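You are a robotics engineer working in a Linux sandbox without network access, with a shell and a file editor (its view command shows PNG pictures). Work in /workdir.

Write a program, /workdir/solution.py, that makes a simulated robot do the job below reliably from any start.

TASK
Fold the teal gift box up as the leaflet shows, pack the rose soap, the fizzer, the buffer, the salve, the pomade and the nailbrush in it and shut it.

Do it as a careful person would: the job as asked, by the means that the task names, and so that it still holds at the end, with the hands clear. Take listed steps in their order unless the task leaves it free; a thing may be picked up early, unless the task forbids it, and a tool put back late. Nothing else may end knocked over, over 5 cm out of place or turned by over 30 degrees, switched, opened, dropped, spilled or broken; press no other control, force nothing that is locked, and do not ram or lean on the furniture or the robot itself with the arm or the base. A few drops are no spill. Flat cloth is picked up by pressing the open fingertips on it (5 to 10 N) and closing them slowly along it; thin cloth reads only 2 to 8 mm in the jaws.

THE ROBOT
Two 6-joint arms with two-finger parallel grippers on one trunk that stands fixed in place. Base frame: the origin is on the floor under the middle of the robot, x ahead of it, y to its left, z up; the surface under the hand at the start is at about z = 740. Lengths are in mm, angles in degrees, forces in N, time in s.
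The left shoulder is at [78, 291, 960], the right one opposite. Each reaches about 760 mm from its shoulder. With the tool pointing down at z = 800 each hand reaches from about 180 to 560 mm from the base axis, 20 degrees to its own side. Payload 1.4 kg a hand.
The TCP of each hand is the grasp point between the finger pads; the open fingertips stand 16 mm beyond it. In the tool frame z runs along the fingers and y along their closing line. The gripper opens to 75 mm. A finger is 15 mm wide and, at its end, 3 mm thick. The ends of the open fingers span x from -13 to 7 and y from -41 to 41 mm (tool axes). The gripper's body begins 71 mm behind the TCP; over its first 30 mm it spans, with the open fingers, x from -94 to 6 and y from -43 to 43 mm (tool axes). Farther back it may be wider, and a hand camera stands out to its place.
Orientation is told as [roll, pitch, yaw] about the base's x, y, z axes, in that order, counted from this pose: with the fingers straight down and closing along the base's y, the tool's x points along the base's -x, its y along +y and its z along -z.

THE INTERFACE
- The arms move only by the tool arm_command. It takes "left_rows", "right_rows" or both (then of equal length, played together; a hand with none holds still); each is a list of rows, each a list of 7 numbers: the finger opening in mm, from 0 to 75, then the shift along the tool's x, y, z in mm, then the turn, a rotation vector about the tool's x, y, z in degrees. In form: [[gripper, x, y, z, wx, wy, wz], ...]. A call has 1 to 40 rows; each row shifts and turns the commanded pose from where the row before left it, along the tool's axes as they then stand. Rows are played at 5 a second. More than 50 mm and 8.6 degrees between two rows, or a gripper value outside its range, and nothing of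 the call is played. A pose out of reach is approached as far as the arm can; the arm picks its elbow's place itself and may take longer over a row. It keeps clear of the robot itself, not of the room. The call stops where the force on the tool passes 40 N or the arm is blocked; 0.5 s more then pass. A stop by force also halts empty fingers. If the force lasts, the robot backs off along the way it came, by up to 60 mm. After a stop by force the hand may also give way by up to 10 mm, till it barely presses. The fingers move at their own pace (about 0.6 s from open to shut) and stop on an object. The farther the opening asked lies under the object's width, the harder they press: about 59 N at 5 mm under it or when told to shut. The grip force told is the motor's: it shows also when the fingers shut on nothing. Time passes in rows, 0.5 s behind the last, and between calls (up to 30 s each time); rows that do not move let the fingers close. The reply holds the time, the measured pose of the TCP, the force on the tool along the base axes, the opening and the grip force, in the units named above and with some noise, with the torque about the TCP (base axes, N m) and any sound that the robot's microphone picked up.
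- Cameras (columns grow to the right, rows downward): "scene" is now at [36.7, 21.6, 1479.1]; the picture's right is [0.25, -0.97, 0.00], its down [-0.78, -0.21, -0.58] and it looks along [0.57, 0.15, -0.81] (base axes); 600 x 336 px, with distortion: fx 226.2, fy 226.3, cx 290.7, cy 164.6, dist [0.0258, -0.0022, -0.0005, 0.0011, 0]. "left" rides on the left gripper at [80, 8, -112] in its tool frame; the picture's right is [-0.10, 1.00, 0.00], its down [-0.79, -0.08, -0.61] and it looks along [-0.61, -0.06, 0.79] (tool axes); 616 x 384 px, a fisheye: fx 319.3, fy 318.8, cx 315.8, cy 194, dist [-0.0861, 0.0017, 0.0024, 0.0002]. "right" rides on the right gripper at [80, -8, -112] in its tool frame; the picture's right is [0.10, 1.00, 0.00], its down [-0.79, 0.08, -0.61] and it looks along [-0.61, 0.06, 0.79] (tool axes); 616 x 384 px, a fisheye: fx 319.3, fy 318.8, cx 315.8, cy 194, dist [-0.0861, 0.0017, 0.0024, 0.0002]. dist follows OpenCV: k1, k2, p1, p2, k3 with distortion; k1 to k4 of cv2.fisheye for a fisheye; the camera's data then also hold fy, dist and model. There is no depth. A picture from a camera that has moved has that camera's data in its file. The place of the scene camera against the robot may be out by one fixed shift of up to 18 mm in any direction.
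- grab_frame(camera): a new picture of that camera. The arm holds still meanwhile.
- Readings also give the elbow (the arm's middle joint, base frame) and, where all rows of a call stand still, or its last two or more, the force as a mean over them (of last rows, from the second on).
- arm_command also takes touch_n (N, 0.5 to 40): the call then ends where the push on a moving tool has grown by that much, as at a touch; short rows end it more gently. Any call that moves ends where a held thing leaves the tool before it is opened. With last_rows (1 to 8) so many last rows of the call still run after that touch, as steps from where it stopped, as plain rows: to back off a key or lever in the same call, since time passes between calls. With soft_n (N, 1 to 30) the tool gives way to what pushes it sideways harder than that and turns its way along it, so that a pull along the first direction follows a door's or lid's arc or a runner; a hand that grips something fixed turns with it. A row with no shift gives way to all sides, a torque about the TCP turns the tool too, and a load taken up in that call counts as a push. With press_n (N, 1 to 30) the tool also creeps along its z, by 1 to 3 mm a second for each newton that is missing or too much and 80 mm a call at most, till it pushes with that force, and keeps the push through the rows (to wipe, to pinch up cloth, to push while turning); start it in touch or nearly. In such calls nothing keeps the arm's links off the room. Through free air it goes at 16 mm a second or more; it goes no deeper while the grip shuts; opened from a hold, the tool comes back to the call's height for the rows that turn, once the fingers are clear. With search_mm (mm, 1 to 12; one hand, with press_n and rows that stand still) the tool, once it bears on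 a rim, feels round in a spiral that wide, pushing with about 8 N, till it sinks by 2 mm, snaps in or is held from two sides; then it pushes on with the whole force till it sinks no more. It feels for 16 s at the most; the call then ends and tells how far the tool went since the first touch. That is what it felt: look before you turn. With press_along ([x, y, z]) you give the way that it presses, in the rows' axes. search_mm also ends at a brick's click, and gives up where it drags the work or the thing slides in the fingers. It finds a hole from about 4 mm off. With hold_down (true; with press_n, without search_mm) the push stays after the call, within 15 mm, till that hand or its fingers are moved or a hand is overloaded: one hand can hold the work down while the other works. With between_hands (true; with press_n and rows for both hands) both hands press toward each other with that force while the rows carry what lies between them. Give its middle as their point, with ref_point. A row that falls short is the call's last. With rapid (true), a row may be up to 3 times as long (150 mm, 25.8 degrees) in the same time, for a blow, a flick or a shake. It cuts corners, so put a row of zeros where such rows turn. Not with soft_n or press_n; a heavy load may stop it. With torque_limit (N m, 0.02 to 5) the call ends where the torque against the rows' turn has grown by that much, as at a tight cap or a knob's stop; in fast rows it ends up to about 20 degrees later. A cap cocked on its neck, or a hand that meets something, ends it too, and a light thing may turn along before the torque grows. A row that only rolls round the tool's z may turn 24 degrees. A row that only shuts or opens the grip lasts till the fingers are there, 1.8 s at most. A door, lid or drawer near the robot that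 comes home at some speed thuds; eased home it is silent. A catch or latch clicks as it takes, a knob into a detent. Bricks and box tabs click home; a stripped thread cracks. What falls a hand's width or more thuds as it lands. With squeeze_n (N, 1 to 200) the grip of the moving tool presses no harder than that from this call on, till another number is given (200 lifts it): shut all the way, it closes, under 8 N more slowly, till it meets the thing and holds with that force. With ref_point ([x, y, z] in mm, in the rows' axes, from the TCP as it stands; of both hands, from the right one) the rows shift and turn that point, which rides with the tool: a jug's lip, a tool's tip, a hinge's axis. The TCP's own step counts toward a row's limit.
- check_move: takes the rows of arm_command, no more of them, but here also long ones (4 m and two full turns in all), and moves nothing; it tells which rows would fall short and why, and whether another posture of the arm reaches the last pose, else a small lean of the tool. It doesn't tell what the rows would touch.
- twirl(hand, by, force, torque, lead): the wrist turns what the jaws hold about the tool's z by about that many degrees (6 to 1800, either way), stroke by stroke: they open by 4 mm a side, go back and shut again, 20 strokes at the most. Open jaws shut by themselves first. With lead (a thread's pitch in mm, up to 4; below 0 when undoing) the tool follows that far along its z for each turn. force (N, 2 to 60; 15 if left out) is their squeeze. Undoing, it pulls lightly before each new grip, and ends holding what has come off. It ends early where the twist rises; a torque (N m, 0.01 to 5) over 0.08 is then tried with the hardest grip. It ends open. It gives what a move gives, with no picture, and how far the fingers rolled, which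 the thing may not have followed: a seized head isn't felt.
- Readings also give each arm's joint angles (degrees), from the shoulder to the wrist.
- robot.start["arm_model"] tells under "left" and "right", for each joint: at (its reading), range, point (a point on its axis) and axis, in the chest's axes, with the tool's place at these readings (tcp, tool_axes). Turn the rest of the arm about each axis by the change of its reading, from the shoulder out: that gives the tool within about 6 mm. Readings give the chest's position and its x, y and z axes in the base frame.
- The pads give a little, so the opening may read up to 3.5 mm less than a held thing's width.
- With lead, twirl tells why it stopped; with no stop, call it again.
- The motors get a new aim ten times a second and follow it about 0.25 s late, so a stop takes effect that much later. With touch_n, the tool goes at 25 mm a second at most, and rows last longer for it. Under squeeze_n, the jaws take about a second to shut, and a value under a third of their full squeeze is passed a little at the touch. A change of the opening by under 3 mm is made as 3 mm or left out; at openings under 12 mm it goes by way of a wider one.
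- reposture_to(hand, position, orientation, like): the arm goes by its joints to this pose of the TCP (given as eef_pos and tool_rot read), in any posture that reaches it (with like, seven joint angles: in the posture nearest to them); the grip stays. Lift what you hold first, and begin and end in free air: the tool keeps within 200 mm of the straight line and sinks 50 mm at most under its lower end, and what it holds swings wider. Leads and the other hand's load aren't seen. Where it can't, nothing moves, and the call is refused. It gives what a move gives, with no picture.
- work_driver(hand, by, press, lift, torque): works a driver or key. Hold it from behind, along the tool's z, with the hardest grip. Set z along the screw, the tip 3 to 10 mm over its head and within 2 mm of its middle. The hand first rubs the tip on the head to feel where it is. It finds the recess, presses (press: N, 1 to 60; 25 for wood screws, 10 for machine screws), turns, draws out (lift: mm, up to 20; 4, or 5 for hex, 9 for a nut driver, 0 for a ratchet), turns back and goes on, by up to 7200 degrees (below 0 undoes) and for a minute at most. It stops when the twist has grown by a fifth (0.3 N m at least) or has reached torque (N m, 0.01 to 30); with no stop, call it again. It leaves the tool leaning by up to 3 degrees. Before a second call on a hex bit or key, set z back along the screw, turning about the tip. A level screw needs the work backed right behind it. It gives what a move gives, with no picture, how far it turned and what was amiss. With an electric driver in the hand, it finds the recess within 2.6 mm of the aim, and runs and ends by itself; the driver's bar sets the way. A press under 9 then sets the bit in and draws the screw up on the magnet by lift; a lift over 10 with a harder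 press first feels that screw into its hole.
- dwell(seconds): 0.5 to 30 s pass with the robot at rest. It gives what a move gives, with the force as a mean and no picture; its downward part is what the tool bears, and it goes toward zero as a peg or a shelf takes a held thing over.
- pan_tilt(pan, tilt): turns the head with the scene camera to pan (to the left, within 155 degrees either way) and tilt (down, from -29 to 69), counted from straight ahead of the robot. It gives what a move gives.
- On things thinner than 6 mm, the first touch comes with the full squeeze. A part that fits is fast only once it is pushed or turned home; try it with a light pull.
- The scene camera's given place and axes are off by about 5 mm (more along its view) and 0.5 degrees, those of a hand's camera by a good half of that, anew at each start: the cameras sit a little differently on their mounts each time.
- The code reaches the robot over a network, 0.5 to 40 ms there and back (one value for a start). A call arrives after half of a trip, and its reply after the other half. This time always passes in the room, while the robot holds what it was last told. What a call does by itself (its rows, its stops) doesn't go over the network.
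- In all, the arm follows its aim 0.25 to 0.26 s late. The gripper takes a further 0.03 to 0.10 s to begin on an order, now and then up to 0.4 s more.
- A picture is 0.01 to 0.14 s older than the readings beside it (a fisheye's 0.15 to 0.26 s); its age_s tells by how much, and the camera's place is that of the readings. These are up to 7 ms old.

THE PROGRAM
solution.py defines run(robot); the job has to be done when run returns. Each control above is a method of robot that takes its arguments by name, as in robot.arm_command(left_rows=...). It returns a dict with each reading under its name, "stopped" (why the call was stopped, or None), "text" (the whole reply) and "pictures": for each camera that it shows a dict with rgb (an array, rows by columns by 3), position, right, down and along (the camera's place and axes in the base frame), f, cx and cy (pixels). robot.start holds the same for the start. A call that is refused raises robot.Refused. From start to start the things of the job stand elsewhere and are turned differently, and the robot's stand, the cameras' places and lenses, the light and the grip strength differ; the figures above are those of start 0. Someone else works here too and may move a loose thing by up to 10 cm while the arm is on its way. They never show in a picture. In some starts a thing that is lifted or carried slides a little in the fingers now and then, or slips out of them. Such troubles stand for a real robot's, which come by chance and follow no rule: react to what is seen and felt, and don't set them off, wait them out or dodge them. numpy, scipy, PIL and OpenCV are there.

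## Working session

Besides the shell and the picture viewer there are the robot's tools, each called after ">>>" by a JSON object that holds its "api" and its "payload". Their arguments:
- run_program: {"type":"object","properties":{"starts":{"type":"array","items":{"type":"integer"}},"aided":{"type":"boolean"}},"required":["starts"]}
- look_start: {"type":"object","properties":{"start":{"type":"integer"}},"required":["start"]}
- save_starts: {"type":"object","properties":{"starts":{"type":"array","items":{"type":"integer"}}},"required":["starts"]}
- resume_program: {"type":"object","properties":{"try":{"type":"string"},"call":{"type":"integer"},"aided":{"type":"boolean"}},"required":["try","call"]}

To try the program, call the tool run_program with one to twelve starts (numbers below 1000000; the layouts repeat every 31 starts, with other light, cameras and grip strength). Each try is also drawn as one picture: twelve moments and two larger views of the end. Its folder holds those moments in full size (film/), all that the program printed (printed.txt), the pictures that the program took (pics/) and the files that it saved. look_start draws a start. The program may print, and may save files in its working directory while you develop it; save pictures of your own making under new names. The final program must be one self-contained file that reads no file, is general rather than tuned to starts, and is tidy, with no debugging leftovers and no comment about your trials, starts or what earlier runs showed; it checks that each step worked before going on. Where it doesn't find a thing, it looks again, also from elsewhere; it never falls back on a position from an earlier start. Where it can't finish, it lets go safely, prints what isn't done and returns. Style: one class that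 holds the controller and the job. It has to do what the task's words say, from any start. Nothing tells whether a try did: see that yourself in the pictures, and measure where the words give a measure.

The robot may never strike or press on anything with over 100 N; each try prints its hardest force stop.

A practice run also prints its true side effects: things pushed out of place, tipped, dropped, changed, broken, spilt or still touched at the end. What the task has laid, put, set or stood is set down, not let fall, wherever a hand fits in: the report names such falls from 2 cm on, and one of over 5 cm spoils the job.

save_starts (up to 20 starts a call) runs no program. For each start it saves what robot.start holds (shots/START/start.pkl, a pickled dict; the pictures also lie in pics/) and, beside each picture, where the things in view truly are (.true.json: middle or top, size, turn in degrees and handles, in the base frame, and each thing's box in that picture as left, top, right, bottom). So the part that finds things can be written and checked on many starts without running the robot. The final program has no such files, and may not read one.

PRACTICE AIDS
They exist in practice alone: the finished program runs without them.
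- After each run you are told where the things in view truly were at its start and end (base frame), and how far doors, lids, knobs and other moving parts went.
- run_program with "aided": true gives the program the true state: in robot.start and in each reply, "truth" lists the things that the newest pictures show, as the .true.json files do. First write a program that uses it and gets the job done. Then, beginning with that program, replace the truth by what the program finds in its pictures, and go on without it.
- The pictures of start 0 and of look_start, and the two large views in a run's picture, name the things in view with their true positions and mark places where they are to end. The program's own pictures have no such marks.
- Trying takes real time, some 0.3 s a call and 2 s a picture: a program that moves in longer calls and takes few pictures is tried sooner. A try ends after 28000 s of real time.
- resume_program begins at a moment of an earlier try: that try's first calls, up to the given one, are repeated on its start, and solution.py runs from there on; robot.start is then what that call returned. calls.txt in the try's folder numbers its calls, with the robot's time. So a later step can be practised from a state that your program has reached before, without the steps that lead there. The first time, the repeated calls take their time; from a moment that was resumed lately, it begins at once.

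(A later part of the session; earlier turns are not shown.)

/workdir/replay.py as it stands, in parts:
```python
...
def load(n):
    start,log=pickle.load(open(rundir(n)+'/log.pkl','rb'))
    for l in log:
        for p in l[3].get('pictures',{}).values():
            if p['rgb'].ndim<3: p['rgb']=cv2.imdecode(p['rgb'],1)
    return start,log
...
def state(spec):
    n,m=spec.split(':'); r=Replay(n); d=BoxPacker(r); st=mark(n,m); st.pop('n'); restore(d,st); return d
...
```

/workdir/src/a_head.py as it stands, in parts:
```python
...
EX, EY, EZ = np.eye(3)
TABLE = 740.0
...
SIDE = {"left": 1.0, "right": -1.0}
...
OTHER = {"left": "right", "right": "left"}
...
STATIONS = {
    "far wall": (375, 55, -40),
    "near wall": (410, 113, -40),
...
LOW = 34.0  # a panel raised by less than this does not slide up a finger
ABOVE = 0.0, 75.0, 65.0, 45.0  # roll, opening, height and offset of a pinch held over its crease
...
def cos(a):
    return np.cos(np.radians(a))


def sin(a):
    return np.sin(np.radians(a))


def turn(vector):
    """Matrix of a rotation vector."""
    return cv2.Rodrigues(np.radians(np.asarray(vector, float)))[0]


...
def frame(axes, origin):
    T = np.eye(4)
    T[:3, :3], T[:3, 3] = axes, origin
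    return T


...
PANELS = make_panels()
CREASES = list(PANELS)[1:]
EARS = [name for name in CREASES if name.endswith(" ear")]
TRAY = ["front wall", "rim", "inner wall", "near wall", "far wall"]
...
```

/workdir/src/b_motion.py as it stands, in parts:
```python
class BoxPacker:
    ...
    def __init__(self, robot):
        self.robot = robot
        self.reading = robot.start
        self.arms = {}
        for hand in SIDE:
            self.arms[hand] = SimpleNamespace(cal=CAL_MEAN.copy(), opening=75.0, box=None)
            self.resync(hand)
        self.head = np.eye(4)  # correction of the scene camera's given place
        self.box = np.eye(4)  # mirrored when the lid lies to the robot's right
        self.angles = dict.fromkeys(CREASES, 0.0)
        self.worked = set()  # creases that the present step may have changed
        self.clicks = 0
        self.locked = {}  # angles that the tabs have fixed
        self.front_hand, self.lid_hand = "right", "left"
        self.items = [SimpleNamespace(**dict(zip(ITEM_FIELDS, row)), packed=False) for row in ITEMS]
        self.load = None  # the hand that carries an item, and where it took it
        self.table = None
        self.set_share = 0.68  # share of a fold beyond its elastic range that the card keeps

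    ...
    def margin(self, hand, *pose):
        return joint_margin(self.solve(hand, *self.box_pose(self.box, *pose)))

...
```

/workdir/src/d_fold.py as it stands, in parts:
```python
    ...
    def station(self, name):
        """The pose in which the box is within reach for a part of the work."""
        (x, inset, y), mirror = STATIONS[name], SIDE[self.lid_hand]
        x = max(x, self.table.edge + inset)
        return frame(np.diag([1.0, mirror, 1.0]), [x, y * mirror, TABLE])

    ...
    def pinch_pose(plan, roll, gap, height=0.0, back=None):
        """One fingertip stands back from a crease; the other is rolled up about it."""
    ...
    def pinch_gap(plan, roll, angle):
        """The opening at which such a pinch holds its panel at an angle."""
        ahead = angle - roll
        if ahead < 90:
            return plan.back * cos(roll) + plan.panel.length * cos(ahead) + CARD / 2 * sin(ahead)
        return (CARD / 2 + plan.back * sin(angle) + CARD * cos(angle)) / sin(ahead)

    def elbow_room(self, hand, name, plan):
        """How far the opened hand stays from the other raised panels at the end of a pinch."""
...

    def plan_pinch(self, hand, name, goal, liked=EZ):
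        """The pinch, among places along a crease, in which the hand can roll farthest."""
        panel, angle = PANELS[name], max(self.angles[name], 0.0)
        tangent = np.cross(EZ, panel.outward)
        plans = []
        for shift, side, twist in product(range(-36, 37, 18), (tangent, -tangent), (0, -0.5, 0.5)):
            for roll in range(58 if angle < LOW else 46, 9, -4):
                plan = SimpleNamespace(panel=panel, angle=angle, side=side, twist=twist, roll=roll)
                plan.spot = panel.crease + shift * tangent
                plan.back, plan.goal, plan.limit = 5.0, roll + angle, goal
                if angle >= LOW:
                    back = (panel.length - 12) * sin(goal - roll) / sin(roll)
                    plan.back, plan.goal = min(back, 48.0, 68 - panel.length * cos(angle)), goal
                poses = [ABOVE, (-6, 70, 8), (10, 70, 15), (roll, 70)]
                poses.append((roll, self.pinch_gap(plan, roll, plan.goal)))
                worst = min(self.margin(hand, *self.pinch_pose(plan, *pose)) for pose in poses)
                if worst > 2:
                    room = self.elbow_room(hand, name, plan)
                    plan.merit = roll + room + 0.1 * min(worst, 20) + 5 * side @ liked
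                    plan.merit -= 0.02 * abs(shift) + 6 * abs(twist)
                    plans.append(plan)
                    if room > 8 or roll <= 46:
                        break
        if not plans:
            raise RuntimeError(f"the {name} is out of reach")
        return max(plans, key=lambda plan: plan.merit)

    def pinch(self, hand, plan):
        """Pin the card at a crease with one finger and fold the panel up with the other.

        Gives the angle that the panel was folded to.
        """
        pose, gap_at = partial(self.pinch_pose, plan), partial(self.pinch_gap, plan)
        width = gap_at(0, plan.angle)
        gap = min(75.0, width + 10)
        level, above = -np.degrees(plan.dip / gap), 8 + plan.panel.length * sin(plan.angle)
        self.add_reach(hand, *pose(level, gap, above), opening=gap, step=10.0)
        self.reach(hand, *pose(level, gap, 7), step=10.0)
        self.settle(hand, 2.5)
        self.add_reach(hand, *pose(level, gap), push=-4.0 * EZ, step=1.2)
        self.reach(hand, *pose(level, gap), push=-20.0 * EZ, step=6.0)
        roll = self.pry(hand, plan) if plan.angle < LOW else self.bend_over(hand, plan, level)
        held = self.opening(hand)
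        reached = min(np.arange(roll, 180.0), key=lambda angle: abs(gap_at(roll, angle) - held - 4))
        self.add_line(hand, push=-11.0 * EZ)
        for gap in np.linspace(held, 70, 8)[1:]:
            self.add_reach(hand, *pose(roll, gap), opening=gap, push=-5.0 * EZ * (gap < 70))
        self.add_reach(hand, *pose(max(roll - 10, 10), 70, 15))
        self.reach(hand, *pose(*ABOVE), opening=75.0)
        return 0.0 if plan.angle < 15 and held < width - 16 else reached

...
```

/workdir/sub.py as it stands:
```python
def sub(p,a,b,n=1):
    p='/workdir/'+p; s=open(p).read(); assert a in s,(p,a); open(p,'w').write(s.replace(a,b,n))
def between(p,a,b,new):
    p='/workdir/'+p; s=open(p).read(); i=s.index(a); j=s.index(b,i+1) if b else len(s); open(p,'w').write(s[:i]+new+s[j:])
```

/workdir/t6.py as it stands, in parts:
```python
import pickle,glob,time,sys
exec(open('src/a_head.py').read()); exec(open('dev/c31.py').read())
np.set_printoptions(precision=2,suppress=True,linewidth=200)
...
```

```bash
cd /workdir && cat src/e_tray.py
```

```text
    # -------------------------------------------------- front wall, back wall, lid

    @staticmethod
    def rolled(y, z, roll, gap=0.0, x=0.0, pitch=0.0):
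        """A fingertip at a place in the box frame, rolled toward the lid.

        With a positive gap the finger nearer the lid is meant, with a negative one the other.
        """
        R = turn(pitch * EY) @ turn(roll * EX)
        return np.array([x, y, z]), R @ -EZ, -EX, R @ EY * gap / 2

    def outside(self, name, distance, clear=0.0, **angles):
        """The y and z of a point on a panel's outer face, some distance from its crease."""
        angles = {key.replace("_", " "): angle for key, angle in angles.items()}
        T, panel = panel_frames(np.eye(4), {**self.angles, **angles})[name], PANELS[name]
        return place(T, panel.crease + distance * panel.outward - (CARD / 2 + clear) * EZ)[1:]

    def crease_inner_wall(self):
        self.slide_blank("front wall")
        self.fold(self.front_hand, "inner wall", 58, 165)
        self.park(self.front_hand)

    def raise_front_wall(self):
        """Lift the front wall by its crease until a finger fits under it, then push it up."""
        hand = self.front_hand

        def pose(angle, distance, roll=40, height=0):
            y, z = self.outside("front wall", distance, front_wall=angle)
            return self.rolled(y, z + height, roll, -75, ASIDE)

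        self.hold(self.lid_hand, (20, 30), 20.0, self.rolled(0, 0, -18)[1:3])
        self.hover(hand, *pose(0, 90, height=60), opening=75.0)
        self.look(hand, "front wall")
        self.add_reach(hand, *pose(0, 90, height=25), step=10.0)
        self.reach(hand, *pose(0, 70, height=7), step=10.0)
        if self.angles["front wall"] < 20:
            self.reach(hand, *pose(0, 66, height=2), push=-3 * EZ, step=1.5)
            self.reach(hand, *pose(0, 50, height=2), push=4 * EY - EZ, step=3.0)
            for angle in range(10, 61, 10):
                self.add_reach(hand, *pose(angle, 52), push=turn(-angle * EX) @ [0, 2, 3], step=4.0)
            self.play()
            self.add_reach(hand, *pose(30, 75), push=0 * EZ, step=6.0)
        self.reach(hand, *pose(8, 62, 50), step=6.0)
        for angle, roll in ((12, 50), (30, 50), (45, 50), (60, 48), (75, 45), (90, 42)):
            push = turn(-angle * EX) @ EZ * (2 + angle / 30)
            self.add_reach(hand, *pose(angle, 38, roll), push=push, step=4.0)
        self.play()

    def roll_in(self, pitch):
        """Press the inner wall down over the ears, which draws the sides in, and pinch it flat."""
        hand, pose = self.front_hand, partial(self.rolled, x=ASIDE)
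        for roll, gap in ((66, 75), (66, 62), (66, 49), (46, 48)):
            self.add_reach(hand, *pose(-84, 41, roll, -gap), opening=gap, push=3.7 * EY, step=4.0)
        self.play(squeeze_n=20.0)
        z = 72.0
        for force in np.minimum(np.arange(3.0, 40.0), 19):
            y = np.interp(z, [34, 46, 58, 72], [-60, -55, -47, -46])
            roll = np.interp(z, [42, 58, 72], [0, 16, 34])
            gap = min(47.0, (y + 90) / cos(roll))
            down = pose(y, max(z - 5, 48), roll, gap)
            self.reach(hand, *down, opening=gap, push=-force * EZ, step=3.0)
            self.wait(1.0)
            _, y, z = self.in_box(hand)
            if z < 33:
                break
        if z >= 33 or y < -68:
            raise RuntimeError("the inner wall does not go down")
        pose = partial(pose, pitch=pitch)
        self.reach(hand, *pose(-58, 13, 0, 31), opening=31.0, push=-EZ, step=4.0)
        for gap in (24, 18, 13, 9):
            self.reach(hand, *pose(-83, 13, 0, -gap), opening=gap - 4, step=2.0, squeeze=35.0)
        self.grip(hand, 0.0, 45.0)
        self.wait()
        if not 6 < self.opening(hand) < 11.5:
            raise RuntimeError("the inner wall does not lie flat")
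        self.angles.update({**dict.fromkeys(TRAY, 89.0), "rim": 57.0, "inner wall": 123.0})

    def lock_tabs(self, lean):
        """Press on the rim while the pinch keeps the tabs over their slots, until they click."""
        hand, presser = self.front_hand, self.lid_hand
        slant = turn(-lean * EX) @ -EZ, turn(238 * EZ) @ EX
        self.lift(presser, 90)
        self.add_reach(presser, [-55, 20, 90], *slant)
        self.reach(presser, [-70, -66, 74], *slant)
        self.look(presser)
        self.clicks, seated = 0, False
        for force in (15, 19, 22, 24, 26, 27, 28, 29, 30, 31, 32, 32):
            if not seated:
                self.reach(presser, [-70, -78, 64], *slant, step=6.0)
                self.settle(presser)
                self.add_reach(presser, [-70, -78, 52], *slant, step=1.5)
                self.move(presser, push=-5 * EZ, step=1.5)
            self.grip(hand, 0.0, 8.0)
            self.move(presser, push=-force * (EZ + 0.08 * self.box[:3, 1]), step=3.0)
            self.wait()
            self.grip(hand, 13.0)
            _, y, z = self.in_box(presser)
            seated = abs(y - 0.1 * force + 78) < 4.5 and z > 41 and self.clicks < 2
            if not seated:
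                self.move(presser, push=0 * EZ)
            if self.clicks >= 2:
                break
        else:
            raise RuntimeError("the tabs do not click home")
        self.locked = dict.fromkeys(TRAY, 89.5)
        self.angles.update(self.locked)
        self.add_reach(presser, [-70, -72, 68], *slant)
        self.reach(presser, [-60, -20, 110], *slant)
        self.grip(hand, 40.0)
        self.park(presser)
        self.reach(hand, *self.rolled(-80, 85, 0, 0, ASIDE / 2), step=8.0)

    def fold_front(self):
        if not self.locked:
            self.raise_front_wall()
            self.angles["front wall"] = 56.0
            poses = [self.rolled(-83, 10, 0, 0, ASIDE, pitch) for pitch in range(13)]
            free = [self.margin(self.front_hand, *pose) > 12 for pose in poses]
            pitch = np.flatnonzero(free).max(initial=0)
            self.roll_in(pitch)
            self.lock_tabs(27 - pitch / 3)
            self.square_rim()

    def square_rim(self):
        """Press the rim flat: the tabs hold it with some play, which handling the tray uses up."""
        hand = self.front_hand
        slant = -EZ, turn(-40 * EZ) @ -EX
        self.hover(hand, [0, -78, 80], *slant, opening=0.0)
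        self.look(hand)
        self.reach(hand, [0, -77.5, 60], *slant, step=6.0)
        self.settle(hand)
        self.add_reach(hand, [0, -77.5, 50], *slant, step=1.5)
        self.move(hand, push=-5 * EZ, step=1.5)
        for force in (15, 22, 27, 30):
            self.move(hand, push=-force * EZ, step=3.0)
            if abs(self.in_box(hand)[1] + 77.5) > 4:
                break
        self.lift(hand, 80)

    def take_tray(self, station, height):
        """Take the tray by its front wall and slide it to a station."""
        hand, arm, goal = self.front_hand, self.arms[self.front_hand], self.station(station)
        self.hover(hand, *self.rolled(-78, 85, 0), opening=32.0)
        self.look(hand)
        self.reach(hand, *self.rolled(-78, height, 0), step=8.0)
        self.settle(hand, 2.0)
        self.grip(hand, 0.0, 25.0)
        arm.box, self.box = goal @ np.linalg.inv(self.box) @ arm.box, goal
        self.reach(hand, *self.rolled(-78, height, 0), push=-2 * EZ, step=6.0)
        self.look(hand)

    def leave_tray(self):
        self.move(self.front_hand, push=0 * EZ)
        self.grip(self.front_hand, 30.0)
        self.lift(self.front_hand, 90)

    def slide_tray(self, station):
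        if abs((self.box - self.station(station)) * [200, 200, 0, 1]).max() > 10:
            self.park(self.lid_hand)
            self.take_tray(station, 33)
            self.leave_tray()
        self.park(self.front_hand)

    def fold_lid_edges(self):
        """Fold the wings and the flap; a second round mends what the first has disturbed."""
        for name, rest, limit in LID_EDGES * 2:
            if self.angles[name] < rest - 7:
                self.slide_tray(name)
                self.fold(self.lid_hand, name, rest, limit)

    def tuck_back_ears(self):
        """Push the back ears right in: while they stick out they jam the back wall."""
        hand = self.lid_hand
        self.move(self.front_hand, push=-15 * EZ)
        for name, way in (("far back ear", 1), ("near back ear", -1)):
            slant = np.array([0.25 + 0.25 * way, -0.3, -1]), -EX
            self.hover(hand, [48 * way, 118, 80], *slant, opening=0.0)
            self.look(hand, name)
            if self.angles[name] < 86:
                self.add_reach(hand, [48 * way, 118, 28], *slant, step=8.0)
                self.add_reach(hand, [48 * way, 80, 28], *slant, step=6.0)
                self.add_reach(hand, [58 * way, 48, 28], *slant, step=6.0)
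                self.reach(hand, [85 * way, 30, 28], *slant, push=3 * way * EX, step=4.0)
                self.add_reach(hand, [55 * way, 50, 28], *slant, push=0 * EX, step=8.0)
                self.lift(hand, 85)
                self.look(hand, name)
            if self.angles[name] < 84:
                raise RuntimeError(f"the {name} does not stay in")
        self.move(self.front_hand, push=0 * EZ)

    def raise_back_wall(self):
        """Tilt the tray to get a finger under the lid, and push the back wall up with it."""
        holder, hand = self.front_hand, self.lid_hand
        self.worked.add("back wall")
        if self.angles["back wall"] > 20:
            return
        self.park(hand)
        self.take_tray("lid", 18)
        self.tuck_back_ears()
        self.hover(hand, *self.rolled(325, 75, -60), opening=0.0)
        self.look(hand)
        self.reach(holder, *self.rolled(-85, 19, 22), step=5.0)
        self.add_reach(hand, *self.rolled(310, 33, -60), step=10.0)
        self.reach(hand, *self.rolled(240, 33, -60), step=10.0)
        self.add_reach(hand, *self.rolled(236, 72, -60), step=5.0)
        self.reach(holder, *self.rolled(-78, 18, 0), step=5.0)
        self.move(holder, push=-12 * EZ)
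        for back, lid, distance, roll, force in (
            (35, 12, 120, -60, 1),
            (48, 13, 100, -65, 1),
            (60, 8, 50, -65, 2),
            (70, 3, 10, -62, 3),
            (90, 0, 10, -58, 4),
        ):
            pose = self.rolled(*self.outside("lid", distance, 3, back_wall=back, lid=lid), roll)
            self.reach(hand, *pose, push=turn(back * EX) @ EZ * force, step=6.0)
        for back, distance, clear in ((50, 20, 3), (34, 60, 3), (26, 135, 10), (26, 195, 20)):
            pose = self.rolled(*self.outside("lid", distance, clear, back_wall=back, lid=0), -68)
            self.add_reach(hand, *pose, push=0 * EZ, step=8.0)
        self.play()
        self.leave_tray()
        self.angles.update({"back wall": 34.0, "lid": 0.0})
        self.look(holder, "back wall")
        if self.angles["back wall"] <= 20:
            raise RuntimeError("the back wall does not stay up")

    def bring_lid_over(self):
        """Push the lid most of the way over, with the other hand on the rim to steady the box.

        The back wall has to be up before the wings come down; so a lid that has a set from an
        earlier fold is pushed near its crease at first.
        """
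        front, hand = self.front_hand, self.lid_hand
        self.hover(front, *self.rolled(-85, 85, 50, -6), opening=0.0)
        self.look(front)
        self.reach(front, *self.rolled(-79, 60, 50, -6), step=8.0)
        self.settle(front, 2.0)
        self.reach(front, *self.rolled(-79, 52, 50, -6), push=-5 * EZ, step=1.5)
        self.reach(front, *self.rolled(-79, 52, 50, -6), push=2 * EY - 18 * EZ, step=4.0)
        if self.angles["lid"] < 20:
            distances, start = (135, 132, 126, 120, 115, 110), self.outside("lid", 195, 20)
        else:
            distances, start = (15, 10, 10, 20, 50, 105), self.outside("lid", 70, 45)
        self.hover(hand, *self.rolled(*start, -68), opening=0.0)
        self.reach(hand, *self.rolled(*self.outside("lid", distances[0] + 10, 15), -68))
        for distance, back, lid, roll, force in zip(
            distances,
            np.maximum([54, 72, 90, 91, 91, 91], self.angles["back wall"]),
            np.maximum([0, 5, 15, 32, 48, 64], self.angles["lid"]),
            (-68, -64, -58, -48, -40, -35),
            (0, 1, 1, 1, 1.5, 2),
        ):
            y, z = self.outside("lid", distance, 1, back_wall=back, lid=lid)
            push = turn((back + lid) * EX) @ EZ * force * 170 / (distance + 50)
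            self.reach(hand, *self.rolled(y, z, roll), push=push, step=5.0)
            if np.linalg.norm(self.in_box(hand)[1:] - [y, z]) > 14:
                raise RuntimeError("the lid catches on something")
        self.move(front, push=0 * EZ)
        self.add_reach(front, *self.rolled(-85, 62, 55), step=4.0)
        self.add_reach(front, *self.rolled(-120, 75, 55), step=8.0)
        self.add_reach(front, *self.rolled(-125, 125, 35))
        self.reach(front, *self.rolled(-125, 130, 35, x=-45.0), opening=75.0)
        self.angles.update({"back wall": 90.0, "lid": 64.0})
        self.look(front, "lid", "flap")
        if not 17 < self.lid_gape() < 34:
            raise RuntimeError("the lid does not come over")

    def add_fork(self, lid, flap, slope, force, above=0.0):
        """Queue a move of the front hand with one finger on the lid and the other on its flap."""
        y, z = self.outside("flap", 20, 1, back_wall=90, lid=lid, flap=flap)
        gap = (20 * sin(flap) - 2.5 * cos(flap) + CARD) / sin(slope)
        push = force * np.array([0, sin(lid), -cos(lid)]) - min(force, 0.5) * EZ
        pose = self.rolled(y, z + above, slope + lid - 90, -gap)
        self.add_reach(self.front_hand, *pose, opening=gap, push=push, step=4.0)

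    def tuck_flap(self):
        """Bend the flap in against a finger behind the box, and lower it behind the front wall.

        The flap is left springy, because it is its pressure on that wall that keeps the lid shut.
        """
        front, back = self.front_hand, self.lid_hand
        lid, flap = 90 - self.lid_gape(), self.angles["flap"]
        self.grip(front, 32.0, 60.0)
        self.add_reach(front, *self.rolled(-120, 125, 35))
        self.add_fork(lid, flap, 42, 0, above=18.0)
        self.play()
        self.settle(front)
        self.add_fork(67, flap, 42, 0.5)
        self.play()
        self.lift(back, 125)
        self.add_reach(back, *self.rolled(105, 80, -50))
        self.add_reach(back, *self.rolled(100, 42, -55), step=8.0)
        self.reach(back, *self.rolled(86, 42, -55), step=3.0)
        above, height = 0.0, self.outside("flap", 20, back_wall=90, lid=71, flap=100)[1]
        for force in np.arange(1.0, 12.0, 0.7):
            self.add_fork(70, min(62 + 14 * force, 106), min(40 + 4 * force, 52), force, above)
            self.move(back, push=-force * self.box[:3, 1], step=0.5)
            _, y, z = self.in_box(front)
            above += 0.6 * (height - z)
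            if force > 3 and np.hypot(self.in_box(back)[1] - 2.7 - y, z - 50.5) < 152 + force / 3:
                self.add_fork(78, 106, 52, force, above / 2)
                self.play()
                if self.in_box(front)[2] < 66:
                    break
        else:
            raise RuntimeError("the flap does not go in")
        self.add_line(back, push=0 * EY, step=1.5)
        for roll, gap in ((30, 30), (18, 31), (8, 33), (8, 50)):
            self.add_reach(front, *self.rolled(-50, 76, roll, gap), opening=gap, push=-EZ, step=5.0)
        self.press_lid()
        self.reach(back, *self.rolled(125, 75, -50))

    def press_lid(self):
        hand = self.front_hand
        self.reach(hand, *self.rolled(-52, 51, 8, 50), push=-2 * EZ, step=3.0)
        self.insist(hand, 8.0)
        self.lift(hand, 110)
        self.angles.update({"back wall": 88.0, "lid": 92.0, "flap": 88.0})

    def lid_gape(self):
        """By how many degrees the lid is open."""
        return 180.0 - self.angles["back wall"] - self.angles["lid"]

    def shut(self):
        self.worked |= {"back wall", "lid"}
        if self.lid_gape() > 14:
            self.slide_tray("lid")
            self.square_rim()
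            self.bring_lid_over()
            self.tuck_flap()
        self.park(self.lid_hand)
        for _ in range(3):
            self.hover(self.front_hand, *self.rolled(-52, 110, 8, 50), opening=50.0)
            self.wait(3.0)
            self.look(self.front_hand, "lid")
            if self.lid_gape() < 2.5:
                return self.park(self.front_hand)
            if self.lid_gape() > 14:
                break
            self.press_lid()
        raise RuntimeError("the lid does not stay shut")
```

```bash
cd /workdir && cp -r src bak_089 && cat sub.py && cat > ed.py <<'E'
from sub import *
p='src/d_fold.py'
s=open(p).read()
a=s.index('    def plan_pinch(self'); b=s.index('    def pinch(self, hand, plan)')
s=s[:a]+'''    def pinches(self, hand, name, goal, skew):
        """The pinches within reach along a crease, with the hand askew to it by some degrees."""
        panel, angle = PANELS[name], max(self.angles[name], 0.0)
        tangent = np.cross(EZ, panel.outward)
        for shift, way, twist in product(range(-36, 37, 18), (1, -1), (0, -0.5, 0.5)):
            for roll in range(58 if angle < LOW else 46, 9, -4):
                plan = SimpleNamespace(panel=panel, angle=angle, twist=twist, roll=roll)
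                plan.side = turn(skew * EZ) @ tangent * way
                plan.spot = panel.crease + shift * tangent
                plan.back, plan.goal, plan.limit = 5.0, roll + angle, goal
                if angle >= LOW:
                    back = (panel.length - 12) * sin(goal - roll) / sin(roll)
                    plan.back, plan.goal = min(back, 48.0, 68 - panel.length * cos(angle)), goal
                poses = [ABOVE, (-6, 70, 8), (10, 70, 15), (roll, 70)]
                poses.append((roll, self.pinch_gap(plan, roll, plan.goal)))
                worst = min(self.margin(hand, *self.pinch_pose(plan, *pose)) for pose in poses)
                if worst > 2:
                    room = self.elbow_room(hand, name, plan)
                    plan.merit = roll + room + 0.1 * min(worst, 20)
                    plan.merit -= 0.02 * abs(shift) + 6 * abs(twist) + 2 * abs(skew)
                    yield plan
                    if room > 8 or roll <= 46:
                        break

    def plan_pinch(self, hand, name, goal, liked):
        """The pinch in which the hand can roll farthest, rather with its camera on a liked side."""
        plans = []
        for skew in (0, 4, -4, 9, -9):
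            plans += self.pinches(hand, name, goal, skew)
            if any(plan.roll >= 38 for plan in plans):
                break
        if not plans:
            raise RuntimeError(f"the {name} is out of reach")
        return max(plans, key=lambda plan: plan.merit + 5 * plan.side @ liked)

'''+s[b:]
open(p,'w').write(s)
E
PYTHONPATH=. python3 ed.py && cat > rch.py <<'E'
from replay import *
from collections import Counter
np.set_printoptions(precision=1,suppress=True,linewidth=200)
C=pickle.load(open('cals.pkl','rb')); rng=np.random.default_rng(int(sys.argv[1]))
A=np.array([c[h] for c in C.values() for h in SIDE]); mu,cov=A.mean(0),np.cov(A.T)
d=state('089_start37:far_wall')
flat=dict.fromkeys(CREASES,0.)
tray={**flat,**dict.fromkeys(TRAY,89.5),'near back ear':75,'far back ear':75}
cases=[('far wall','far wall','f',flat,143),('near wall','near wall','f',{**flat,'far wall':80},143),('inner wall','front wall','f',{**flat,'far wall':80,'near wall':80,**dict.fromkeys(EARS,72)},165),
 ('near wing','near wing','l',tray,170),('far wing','far wing','l',{**tray,'near wing':92},170),('flap','flap','l',{**tray,'near wing':92,'far wing':92},108)]
R={}
for it in range(int(sys.argv[2])):
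    for h in SIDE: d.arms[h].cal=rng.multivariate_normal(mu,cov*1.3)
    d.lid_hand='left' if rng.random()<.8 else 'right'; d.front_hand=OTHER[d.lid_hand]; d.table.edge=rng.choice([230,280,290,325,340])
    for name,st,w,ang,lim in cases:
        hand=d.front_hand if w=='f' else d.lid_hand
        S=d.station(st); k=1 if w=='f' else .3
        d.box=frame(turn(rng.uniform(-4,4)*k*EZ)@S[:3,:3],S[:3,3]+[*rng.uniform(-12,12,2)*k,0]+rng.uniform(0,15)*S[:3,:3]@PANELS[name].outward*rng.choice([-1,1]))
        for a in (0,55):
            d.angles={**ang,name:a}
            try:
                p=d.plan_pinch(hand,name,lim if a else 125,EZ); r=(p.roll,round(abs(np.degrees(np.arcsin(p.side@PANELS[name].outward)))),abs(p.twist))
            except RuntimeError: r='FAIL'; print(name,a,d.table.edge,d.box[:2,3],d.arms[hand].cal[:9])
            R.setdefault((name,a),Counter())[r]+=1
for k,v in R.items(): print(k,dict(v))
E
time python3 rch.py 0 60
```

```text
def sub(p,a,b,n=1):
    p='/workdir/'+p; s=open(p).read(); assert a in s,(p,a); open(p,'w').write(s.replace(a,b,n))
def between(p,a,b,new):
    p='/workdir/'+p; s=open(p).read(); i=s.index(a); j=s.index(b,i+1) if b else len(s); open(p,'w').write(s[:i]+new+s[j:])
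far wall 0 340 [411.3 -30.6] [ 0.3 -0.6  0.9 -0.3  1.2  1.8  1.6 11.4 -1.6]
far wall 0 340 [407.  -33.5] [ -1.   -0.8   0.5  -1.9  -1.4  -1.6 -15.1   2.6   0. ]
far wall 0 290 [397.8 -30.5] [-0.  -0.2  1.4 -0.7  2.9 -4.5 -6.3  0.8 -1.1]
far wall 0 340 [400.9  28.7] [ -1.   -0.7   1.3  -4.6  -2.7   1.9 -12.2  -2.4   2.6]
far wall 0 340 [405. -45.] [ -0.5   1.2   0.2  -4.1  -0.4  -1.  -15.8   0.8   6.5]
far wall 0 340 [412.2 -43.7] [-0.5 -0.2  0.9 -2.7 -1.5 -0.1 -4.4  0.5  3.1]
far wall 0 340 [392.1 -29.5] [ -0.4   0.7  -0.5  -2.3  -0.2  -2.4 -20.    0.2  -0.2]
('far wall', 0) {(58, 0, 0): 47, 'FAIL': 7, (58, 4, 0): 4, (58, 9, 0): 2}
('far wall', 55) {(46, 0, 0): 56, (46, 4, 0): 3, (46, 0, 0.5): 1}
('near wall', 0) {(54, 0, 0.5): 8, (38, 0, 0.5): 10, (50, 0, 0.5): 10, (42, 0, 0.5): 14, (30, 0, 0.5): 1, (46, 0, 0.5): 14, (34, 0, 0.5): 3}
('near wall', 55) {(46, 0, 0.5): 8, (30, 0, 0.5): 11, (42, 0, 0.5): 8, (34, 0, 0.5): 12, (22, 0, 0.5): 1, (38, 0, 0.5): 15, (26, 0, 0.5): 5}
('inner wall', 0) {(58, 0, 0.5): 59, (54, 0, 0.5): 1}
('inner wall', 55) {(46, 0, 0): 7, (46, 0, 0.5): 53}
('near wing', 0) {(54, 0, 0.5): 11, (50, 0, 0.5): 23, (46, 0, 0.5): 12, (42, 0, 0.5): 11, (38, 0, 0.5): 1, (58, 0, 0.5): 2}
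('near wing', 55) {(46, 0, 0.5): 26, (42, 0, 0.5): 16, (38, 0, 0.5): 5, (34, 0, 0.5): 8, (46, 0, 0): 5}
('far wing', 0) {(58, 0, 0): 60}
('far wing', 55) {(46, 0, 0): 60}
('flap', 0) {(58, 0, 0.5): 60}
('flap', 55) {(46, 0, 0): 51, (46, 0, 0.5): 9}
real	3m19.748s
user	3m19.419s
sys	0m0.140s
```

```bash
cd /workdir && cat > ed.py <<'E'
from sub import *
p='src/d_fold.py'
between(p,'    def plan_pinch(self','    def pinch(self, hand, plan)','''    def plan_pinch(self, hand, name, goal, liked):
        """The pinch in which the hand can roll farthest, rather with its camera on a liked side."""
        for skew in (0, 4, -4, 9, -9):
            plans = list(self.pinches(hand, name, goal, skew))
            if plans:
                return max(plans, key=lambda plan: plan.merit + 5 * plan.side @ liked)
        self.nudge = np.clip(self.nudge + 14 * SIDE[hand], -42, 42)
        raise RuntimeError(f"the {name} is out of reach")

''')
sub(p," + 6 * abs(twist) + 2 * abs(skew)"," + 6 * abs(twist)")
sub(p,"[x, y * mirror, TABLE])","[x, y * mirror + self.nudge, TABLE])")
sub('src/g_job.py',"        self.worked = set()\n","        self.worked, self.nudge = set(), 0.0\n")
sub('src/b_motion.py',"        self.clicks = 0\n","        self.nudge = 0.0  # shift of the present step's station toward a hand that fell short\n        self.clicks = 0\n")
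sub('src/a_head.py','"far wall": (375, 55, -40)','"far wall": (372, 52, -44)')
E
PYTHONPATH=. python3 ed.py; grep -n -v '^ \. ' runs/089_start53/trace.txt | sed -n '/== pack/,$p' | cut -c1-330 | head -50; grep -E 'items|^ \[|RAKE' runs/089_start53/trace.txt | head -8 | cut -c1-300
```

```text
229:== pack 926 . 928 take_tray r at 2 -78 84 e 2 0 -1 F 0 0 -1 g33/32 f0 
230: look 930 r q0.97 
235: look 936 r q1.00 
239: items 943 edge280 ros-6-0/4 fiz-3+1/-1 sal-2+0 pom+1+2 buf+1+1/-4 nai-1-2/0
241: [946 l 0.75 buf+2-1/0] . 947 go_above l at -63 455 64 e -3 -3 -0 F -0 0 -2 g75/75 f0 
249: z-1 . 955 take l at -60 458 14 e -2 0 1 F -0 0 3 g48/48 f0 
252: p8 g24/24 f12 . 959 go_above l at 34 115 74 e -2 0 1 F -0 -0 -1 g24/0 f13 
253: look 961 l q0.96 
260: z+5 . 968 grip l at 54 27 22 e -1 -1 2 F -0 0 2 g33/33 f0 
263: [972 l 0.61 buf-2-2/-2]
265: [975 l 0.79 pom+2+1] . 976 go_above l at 138 343 76 e 2 -0 4 F -0 0 -1 g75/75 f0 
272: z-1 . 983 take l at 135 342 12 e -4 -1 -1 F -0 -0 4 g66/66 f0 
275: p8 g41/42 f8 . 987 go_above l at 1 34 76 e 1 -2 3 F 0 -0 -5 g41/0 f8 
276: look 989 l q0.98 
282: z+4 . 995 grip l at 0 33 22 e 1 -0 3 F 0 0 1 g50/50 f0 
285: [999 l 0.75 pom-1+1]
287: [1002 l 0.03 nai-26+72/4]Could not pack: the nailbrush is not where it was
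288:
289: MISHAP 1002 the nailbrush is not where it was [('pack_item', 1936), ('fetch', 1840), ('inspect', 2096), ('inspect', 1731)]
295: F379,-3/-0 items 1014 edge280 ros-6+0/4 fiz-3+0/-1 sal-2-0 nai-162-421/-88
297: [1017 r 0.63 fiz-2+2/1] . 1018 go_above r at 65 -288 63 e -2 -3 -1 F 0 -0 0 g74/75 f0 
298: [1020 r 0.72 fiz-2+0/-1] . 1021 go_above r at 67 -290 63 e 2 -1 -1 F 0 1 -1 g74/75 f0 
299: [1023 r 0.60 fiz-2+2/1] . 1024 go_above r at 66 -288 63 e -1 -2 -1 F -0 -0 1 g74/75 f0 
300: [1026 r 0.72 fiz-3+0/-1] . 1027 go_above r at 66 -291 63 e 2 -2 -1 F 0 1 -1 g74/75 f0 
305: z-2 . 1032 take r at 63 -290 9 e -3 -1 -3 F 0 0 2 g60/60 f0 
308: p8 g36/36 f13 . 1036 go_above r at 55 -39 71 e 0 -1 -1 F -0 1 -1 g36/0 f13 
309: look 1038 r q0.99 
316: z-1 . 1045 grip r at 53 -35 15 e -1 -0 2 F 0 0 0 g45/45 f0 
319: [1049 r 0.73 fiz+0+3/12]
321: [1052 r 0.67 ros-3-2/4] . 1053 go_above r at 145 -318 73 e 2 -2 1 F 1 -0 -2 g75/75 f0 
327: z-2 . 1059 take r at 149 -315 12 e -2 -0 -1 F 0 0 1 g57/58 f0 
330: p20 g34/34 f10 . 1063 go_above r at 0 -39 72 e 1 -3 0 F -0 1 -4 g34/0 f10 
331: look 1065 r q0.99 
338: z+1 . 1072 grip r at -3 -32 16 e -2 -3 0 F 0 0 2 g43/43 f0 
341: [1076 r 0.75 ros+1+10/3]
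343: [1079 r 0.64 sal-0+1] . 1080 go_above r at -6 -284 74 e 3 -0 1 F 0 0 -1 g75/75 f0 
351: z-2 . 1088 take r at -8 -283 12 e -2 0 -1 F 0 0 2 g60/60 f0 
354: p8 g35/36 f13 . 1092 go_above r at -53 -41 72 e 1 -3 -1 F -0 1 -0 g35/0 f13 
355: look 1094 r q0.97 
362: z+0 . 1101 grip r at -56 -39 15 e -2 -4 -0 F 0 0 2 g44/44 f0 
365: [1105 r 0.64 sal-1-1]
367: [1108 r 0.38 nai-150-416/4] . 1109 go_above r at -61 -114 71 e 1 -2 -2 F -0 -0 2 g75/75 f0 
368: [1111 r 0.34 nai-150-414/4] . 1112 go_above r at -62 -114 72 e 1 -1 -1 F 0 1 -4 g75/75 f0 
375: z-2 . 1119 take r at -62 -111 14 e 1 -3 1 F -0 1 1 g75/75 f0 
377: p14 g0/60 f0Could not pack: the nailbrush is not held
378:
379: MISHAP 1121 the nailbrush is not held [('fetch', 1846), ('take', 2104), ('take', 1807), ('check_hold', 1813)]
384: F379,1/-0Could not pack: the nailbrush cannot be found
385:
386: MISHAP 1144 the nailbrush cannot be found [('pack', 1953), ('find_items', 2092), ('find_items', 1723)]
== clear_table 90 items 93 edge280 ros-5+1/4 fiz-2+2/7 sal+1+0 pom+1+1 buf+2+2/-4 nai-0-2/-1
 [96 r 0.80 fiz-2+3/-1] z-2 p8 g36/36 f12 z+2 [115 r 0.71 fiz-2+3/-1]
 items 119 edge280 ros-5+1/4 fiz-2+2/-1 sal+1+0 pom+1+1 buf+2+2/-4 nai-0-2/-1
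 [122 l 0.78 nai+4-1/-1] z-0 p26 g27/28 f9 z+0 [145 l 0.77 nai+4+1/0]
 items 149 edge280 ros-5+1/4 fiz-2+2/-1 sal+0+0 pom+1+1 buf+2+2/-4 nai-0-1/0
 [152 r 0.58 sal+0+3] z-1 p32 g35/36 f14 z+2 [172 r 0.46 sal-2+5]
 items 176 edge280 ros-5+2/4 fiz-2+2/-1 sal-1+1 pom+1+1 buf+2+2/-4 nai-0-1/0
 items 943 edge280 ros-6-0/4 fiz-3+1/-1 sal-2+0 pom+1+2 buf+1+1/-4 nai-1-2/0
```

View /workdir/runs/089_start53/film.png

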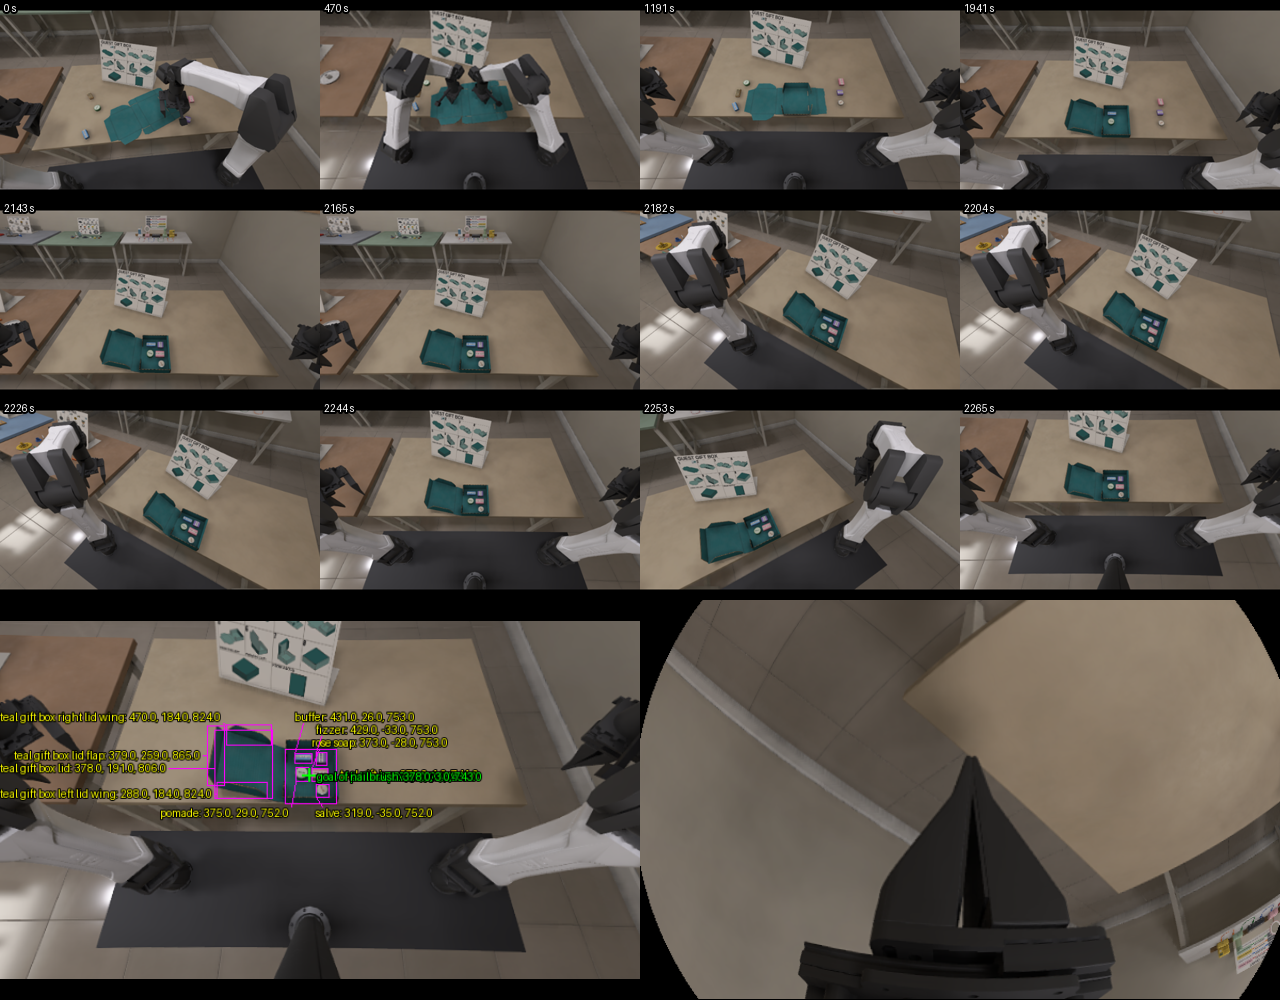

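```bash
cd /workdir && for s in 45 50; do echo "--- $s"; grep -E 'items|nai|MISHAP|RAKE' runs/089_start$s/trace.txt | sed 's/ \. [0-9]* [a-z_]* [lr] at.*//' | cut -c1-200; done; echo --- 36;  sed -n '/== clear/,/== far/p' runs/089_start36/trace.txt | grep -v '^ \. ' | grep -v '^$' | sed 's/ \. [0-9]* [a-z_]* [lr] at.*//' | cut -c1-220
```

```text
--- 45
== clear_table 90 items 93 edge275 ros+1-1/1 fiz+3-1/7 sal+3-4 pom-2+0 buf+2+1/-1 nai-4+0/2
 [96 l 0.80 nai-2-1/2] z-1 p8 g28/28 f12 z+1 [120 l 0.80 nai-1-1/0]
 items 124 edge275 ros+1-0/1 fiz+3-1/7 sal+2-3 pom-1+0 buf+1+1/-1 nai-4-0/-4
 items 155 edge275 ros+1-1/1 fiz+3-1/9 sal+3-4 pom+0+1 buf+1+1/-1 nai-6-1/0
 items 183 edge275 ros+1-1/1 fiz+3-1/5 sal+2-3 pom-1+1 buf+0+2/0 nai-5-1/0
 [186 l 0.69 pom+7+4] RAKE pomade [699.9 251.7]
 [189 l 0.79 pom+1-3] z-0 items 201 edge275 ros+1-0/1 fiz+3-0/9 sal+2-2 pom-1-0 buf+0+2/0 nai-5-1/0
 items 230 edge275 ros+1-1/1 fiz+4-1/5 sal+3-3 pom-1+1 buf+0+3/0 nai-5-1/0
 items 877 edge275 ros+2+0/1 fiz+4-1/5 sal+4-4 pom-0+1 buf+2+2/0 nai-2+3/0
 [938 l 0.80 nai+1+3/0]
 p8 g0/28 f36Could not pack: the nailbrush is not held
 MISHAP 948 the nailbrush is not held [('fetch', 1846), ('take', 2104), ('take', 1809), ('check_hold', 1813)]
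 F379,-1/-0 items 963 edge275 ros+1-2/1 fiz+3-2/9 sal+3-4 nai-2-3/-5
 [966 l 0.80 nai-0-1/-1]
 [992 l 0.76 nai-0-1/-5]
mishaps [(948, 'check_hold: the nailbrush is not hel')]
--- 50
== clear_table 88 items 91 edge280 ros-1+0/-1 fiz-2-2/14 sal+3-2 pom-3+0 buf-2+1/-1 nai-6-2/5
 items 121 edge280 ros-1+0/-1 fiz-3-1/14 sal+4-2 pom-3-1 buf-2+2/-1 nai-7-3/5
 items 150 edge280 ros-1+0/-1 fiz-3-1/14 sal+3-3 pom-3+0 buf-3+1/-2 nai-6-2/1
 items 175 edge280 ros-2-1/4 fiz-2-1/14 sal+4-3 pom-3-1 buf-3+1/-2 nai-6-2/1
 items 201 edge280 ros-1-1/4 fiz-2-1/12 sal+1-2 pom-3-1 buf-3+1/-2 nai-6-2/5
 items 887 edge280 ros-2-1/4 fiz-2-2/12 sal-1-2 pom-3+0 buf-3+1/-2 nai-6-1/1
 [941 l 0.78 nai-1-1/1]
Could not pack: the nailbrush is not held
 MISHAP 954 the nailbrush is not held [('pack', 1956), ('pack_item', 1940), ('check_hold', 1813)]
 F372,0/1 items 970 edge280 ros-2-2/4 fiz-3-1/14 sal+1-2 nai-6-2/-1
 [973 l 0.76 nai-2-3/-1]
 [995 l 0.70 nai+1+1/-6]
mishaps [(954, 'check_hold: the nailbrush is not hel')]
--- 36
== clear_table 91 items 94 edge232 ros-2+1/-4 fiz+1-0/1 sal+5+4 pom+2-28 buf-0-1/-1 nai-4-1/3
 [98 r 0.36 pom-0-33] z-0 p8 g0/42 f0Could not clear_table: the pomade is not held
 MISHAP 108 the pomade is not held [('fetch', 1846), ('take', 2104), ('take', 1807), ('check_hold', 1813)]
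 F436,-52/1 items 120 edge232 ros-1+1/-4 fiz+1+1/1 sal+5+4 pom-5+2 buf-0-1/-5 nai-5-2/3
 [123 l 0.37 pom-8-33] [126 l 0.29 pom-8-33]Could not clear_table: the pomade is not where it was
 MISHAP 126 the pomade is not where it was [('set_aside', 1895), ('fetch', 1840), ('inspect', 2096), ('inspect', 1731)]
 F436,-52/1 items 139 edge232 ros-2+1/0 fiz+0-0/1 sal+5+4 pom-5-29 buf-1+0/-5 nai-4-1/3
 [143 r 0.34 pom-7-31] z-0 p8 g0/42 f0Could not clear_table: the pomade is not held
 MISHAP 153 the pomade is not held [('fetch', 1846), ('take', 2104), ('take', 1807), ('check_hold', 1813)]
 F436,-52/1 items 165 edge232 ros-2+1/-4 fiz+1+1/1 sal+5+4 pom-7-1 buf-0-1/-1 nai-4-1/3
 [168 l 0.38 pom-11-37] [171 l 0.30 pom-11-37]Could not clear_table: the pomade is not where it was
 MISHAP 171 the pomade is not where it was [('set_aside', 1895), ('fetch', 1840), ('inspect', 2096), ('inspect', 1731)]
 F436,-52/1 items 184 edge232 ros-2+1/-4 fiz+0-0/1 sal-1-3 pom-7-0 buf-1-1/-1 nai-5-1/3
 [187 l 0.37 pom-11-36] [190 l 0.30 pom-11-36]Could not clear_table: the pomade is not where it was
 MISHAP 190 the pomade is not where it was [('set_aside', 1895), ('fetch', 1840), ('inspect', 2096), ('inspect', 1731)]
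 F436,-52/1 items 203 edge232 ros-2+1/0 fiz+0-0/1 sal-2-2 pom-7-0 buf-1-1/-5 nai-4-1/3
 [206 l 0.38 pom-11-34] [209 l 0.31 pom-11-34]Could not clear_table: the pomade is not where it was
 MISHAP 209 the pomade is not where it was [('set_aside', 1895), ('fetch', 1840), ('inspect', 2096), ('inspect', 1731)]
 F436,-52/1 items 222 edge232 ros-1+1/0 fiz+1+1/1 sal-1-4 pom-7-0 buf-1-1/-5 nai-4-1/3
 [225 l 0.37 pom-11-34] [228 l 0.30 pom-11-34]Could not clear_table: the pomade is not where it was
 MISHAP 228 the pomade is not where it was [('set_aside', 1895), ('fetch', 1840), ('inspect', 2096), ('inspect', 1731)]
 F436,-52/1 items 241 edge232 ros-1+1/-4 fiz+1+1/1 sal+5+4 pom-6-0 buf-2-2/-5 nai-4-1/3
 [244 l 0.33 pom-11+30] [247 l 0.34 pom-10+32] z-2 p8 g0/42 f0Could not clear_table: the pomade is not held
 MISHAP 257 the pomade is not held [('fetch', 1846), ('take', 2104), ('take', 1807), ('check_hold', 1813)]
 F441,-53/0 items 272 edge232 ros-1+1/-4 fiz+1+1/1 sal-1-3 pom-11-30 buf-0-1/-1 nai-4-1/3
 [276 r 0.39 pom-2+4] [279 r 0.57 pom-2-1] z+1 p8 g41/42 f8 z+4 [302 r 0.70 pom+1-0]
 items 306 edge232 ros-1+1/-4 fiz+1-0/1 sal-2-3 pom-1-0 buf-1-1/-1 nai-4-1/3
 [309 r 0.60 sal+0-0] [312 r 0.58 sal+0-2] z-2 p2 g35/36 f14 z+4 [335 r 0.62 sal+1-0]
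 items 339 edge232 ros-1+1/-4 fiz+1-0/1 sal+1-2 pom-1-0 buf-1-1/-1 nai-4-1/3
 [342 l 0.68 buf-1-2/-1] z-1 p8 g24/24 f11 z+2 [366 l 0.72 buf-1-1/1]
 items 370 edge232 ros-1+1/-4 fiz+1-0/1 sal+1-2 pom-1-0 buf-1-0/-7 nai-4-1/3
 [373 r 0.74 ros+0+2/0] z+0 p32 g34/34 f11 z+6 [396 r 0.59 ros-2+1/-1]
 items 400 edge232 ros-1-0/7 fiz+1-0/1 sal+2-2 pom-0-1 buf+0+1/-3 nai-5-1/3
== far_wall 400 F440,-53/0 look 407 l q1.00 box=438,-57,y-180,t0
```

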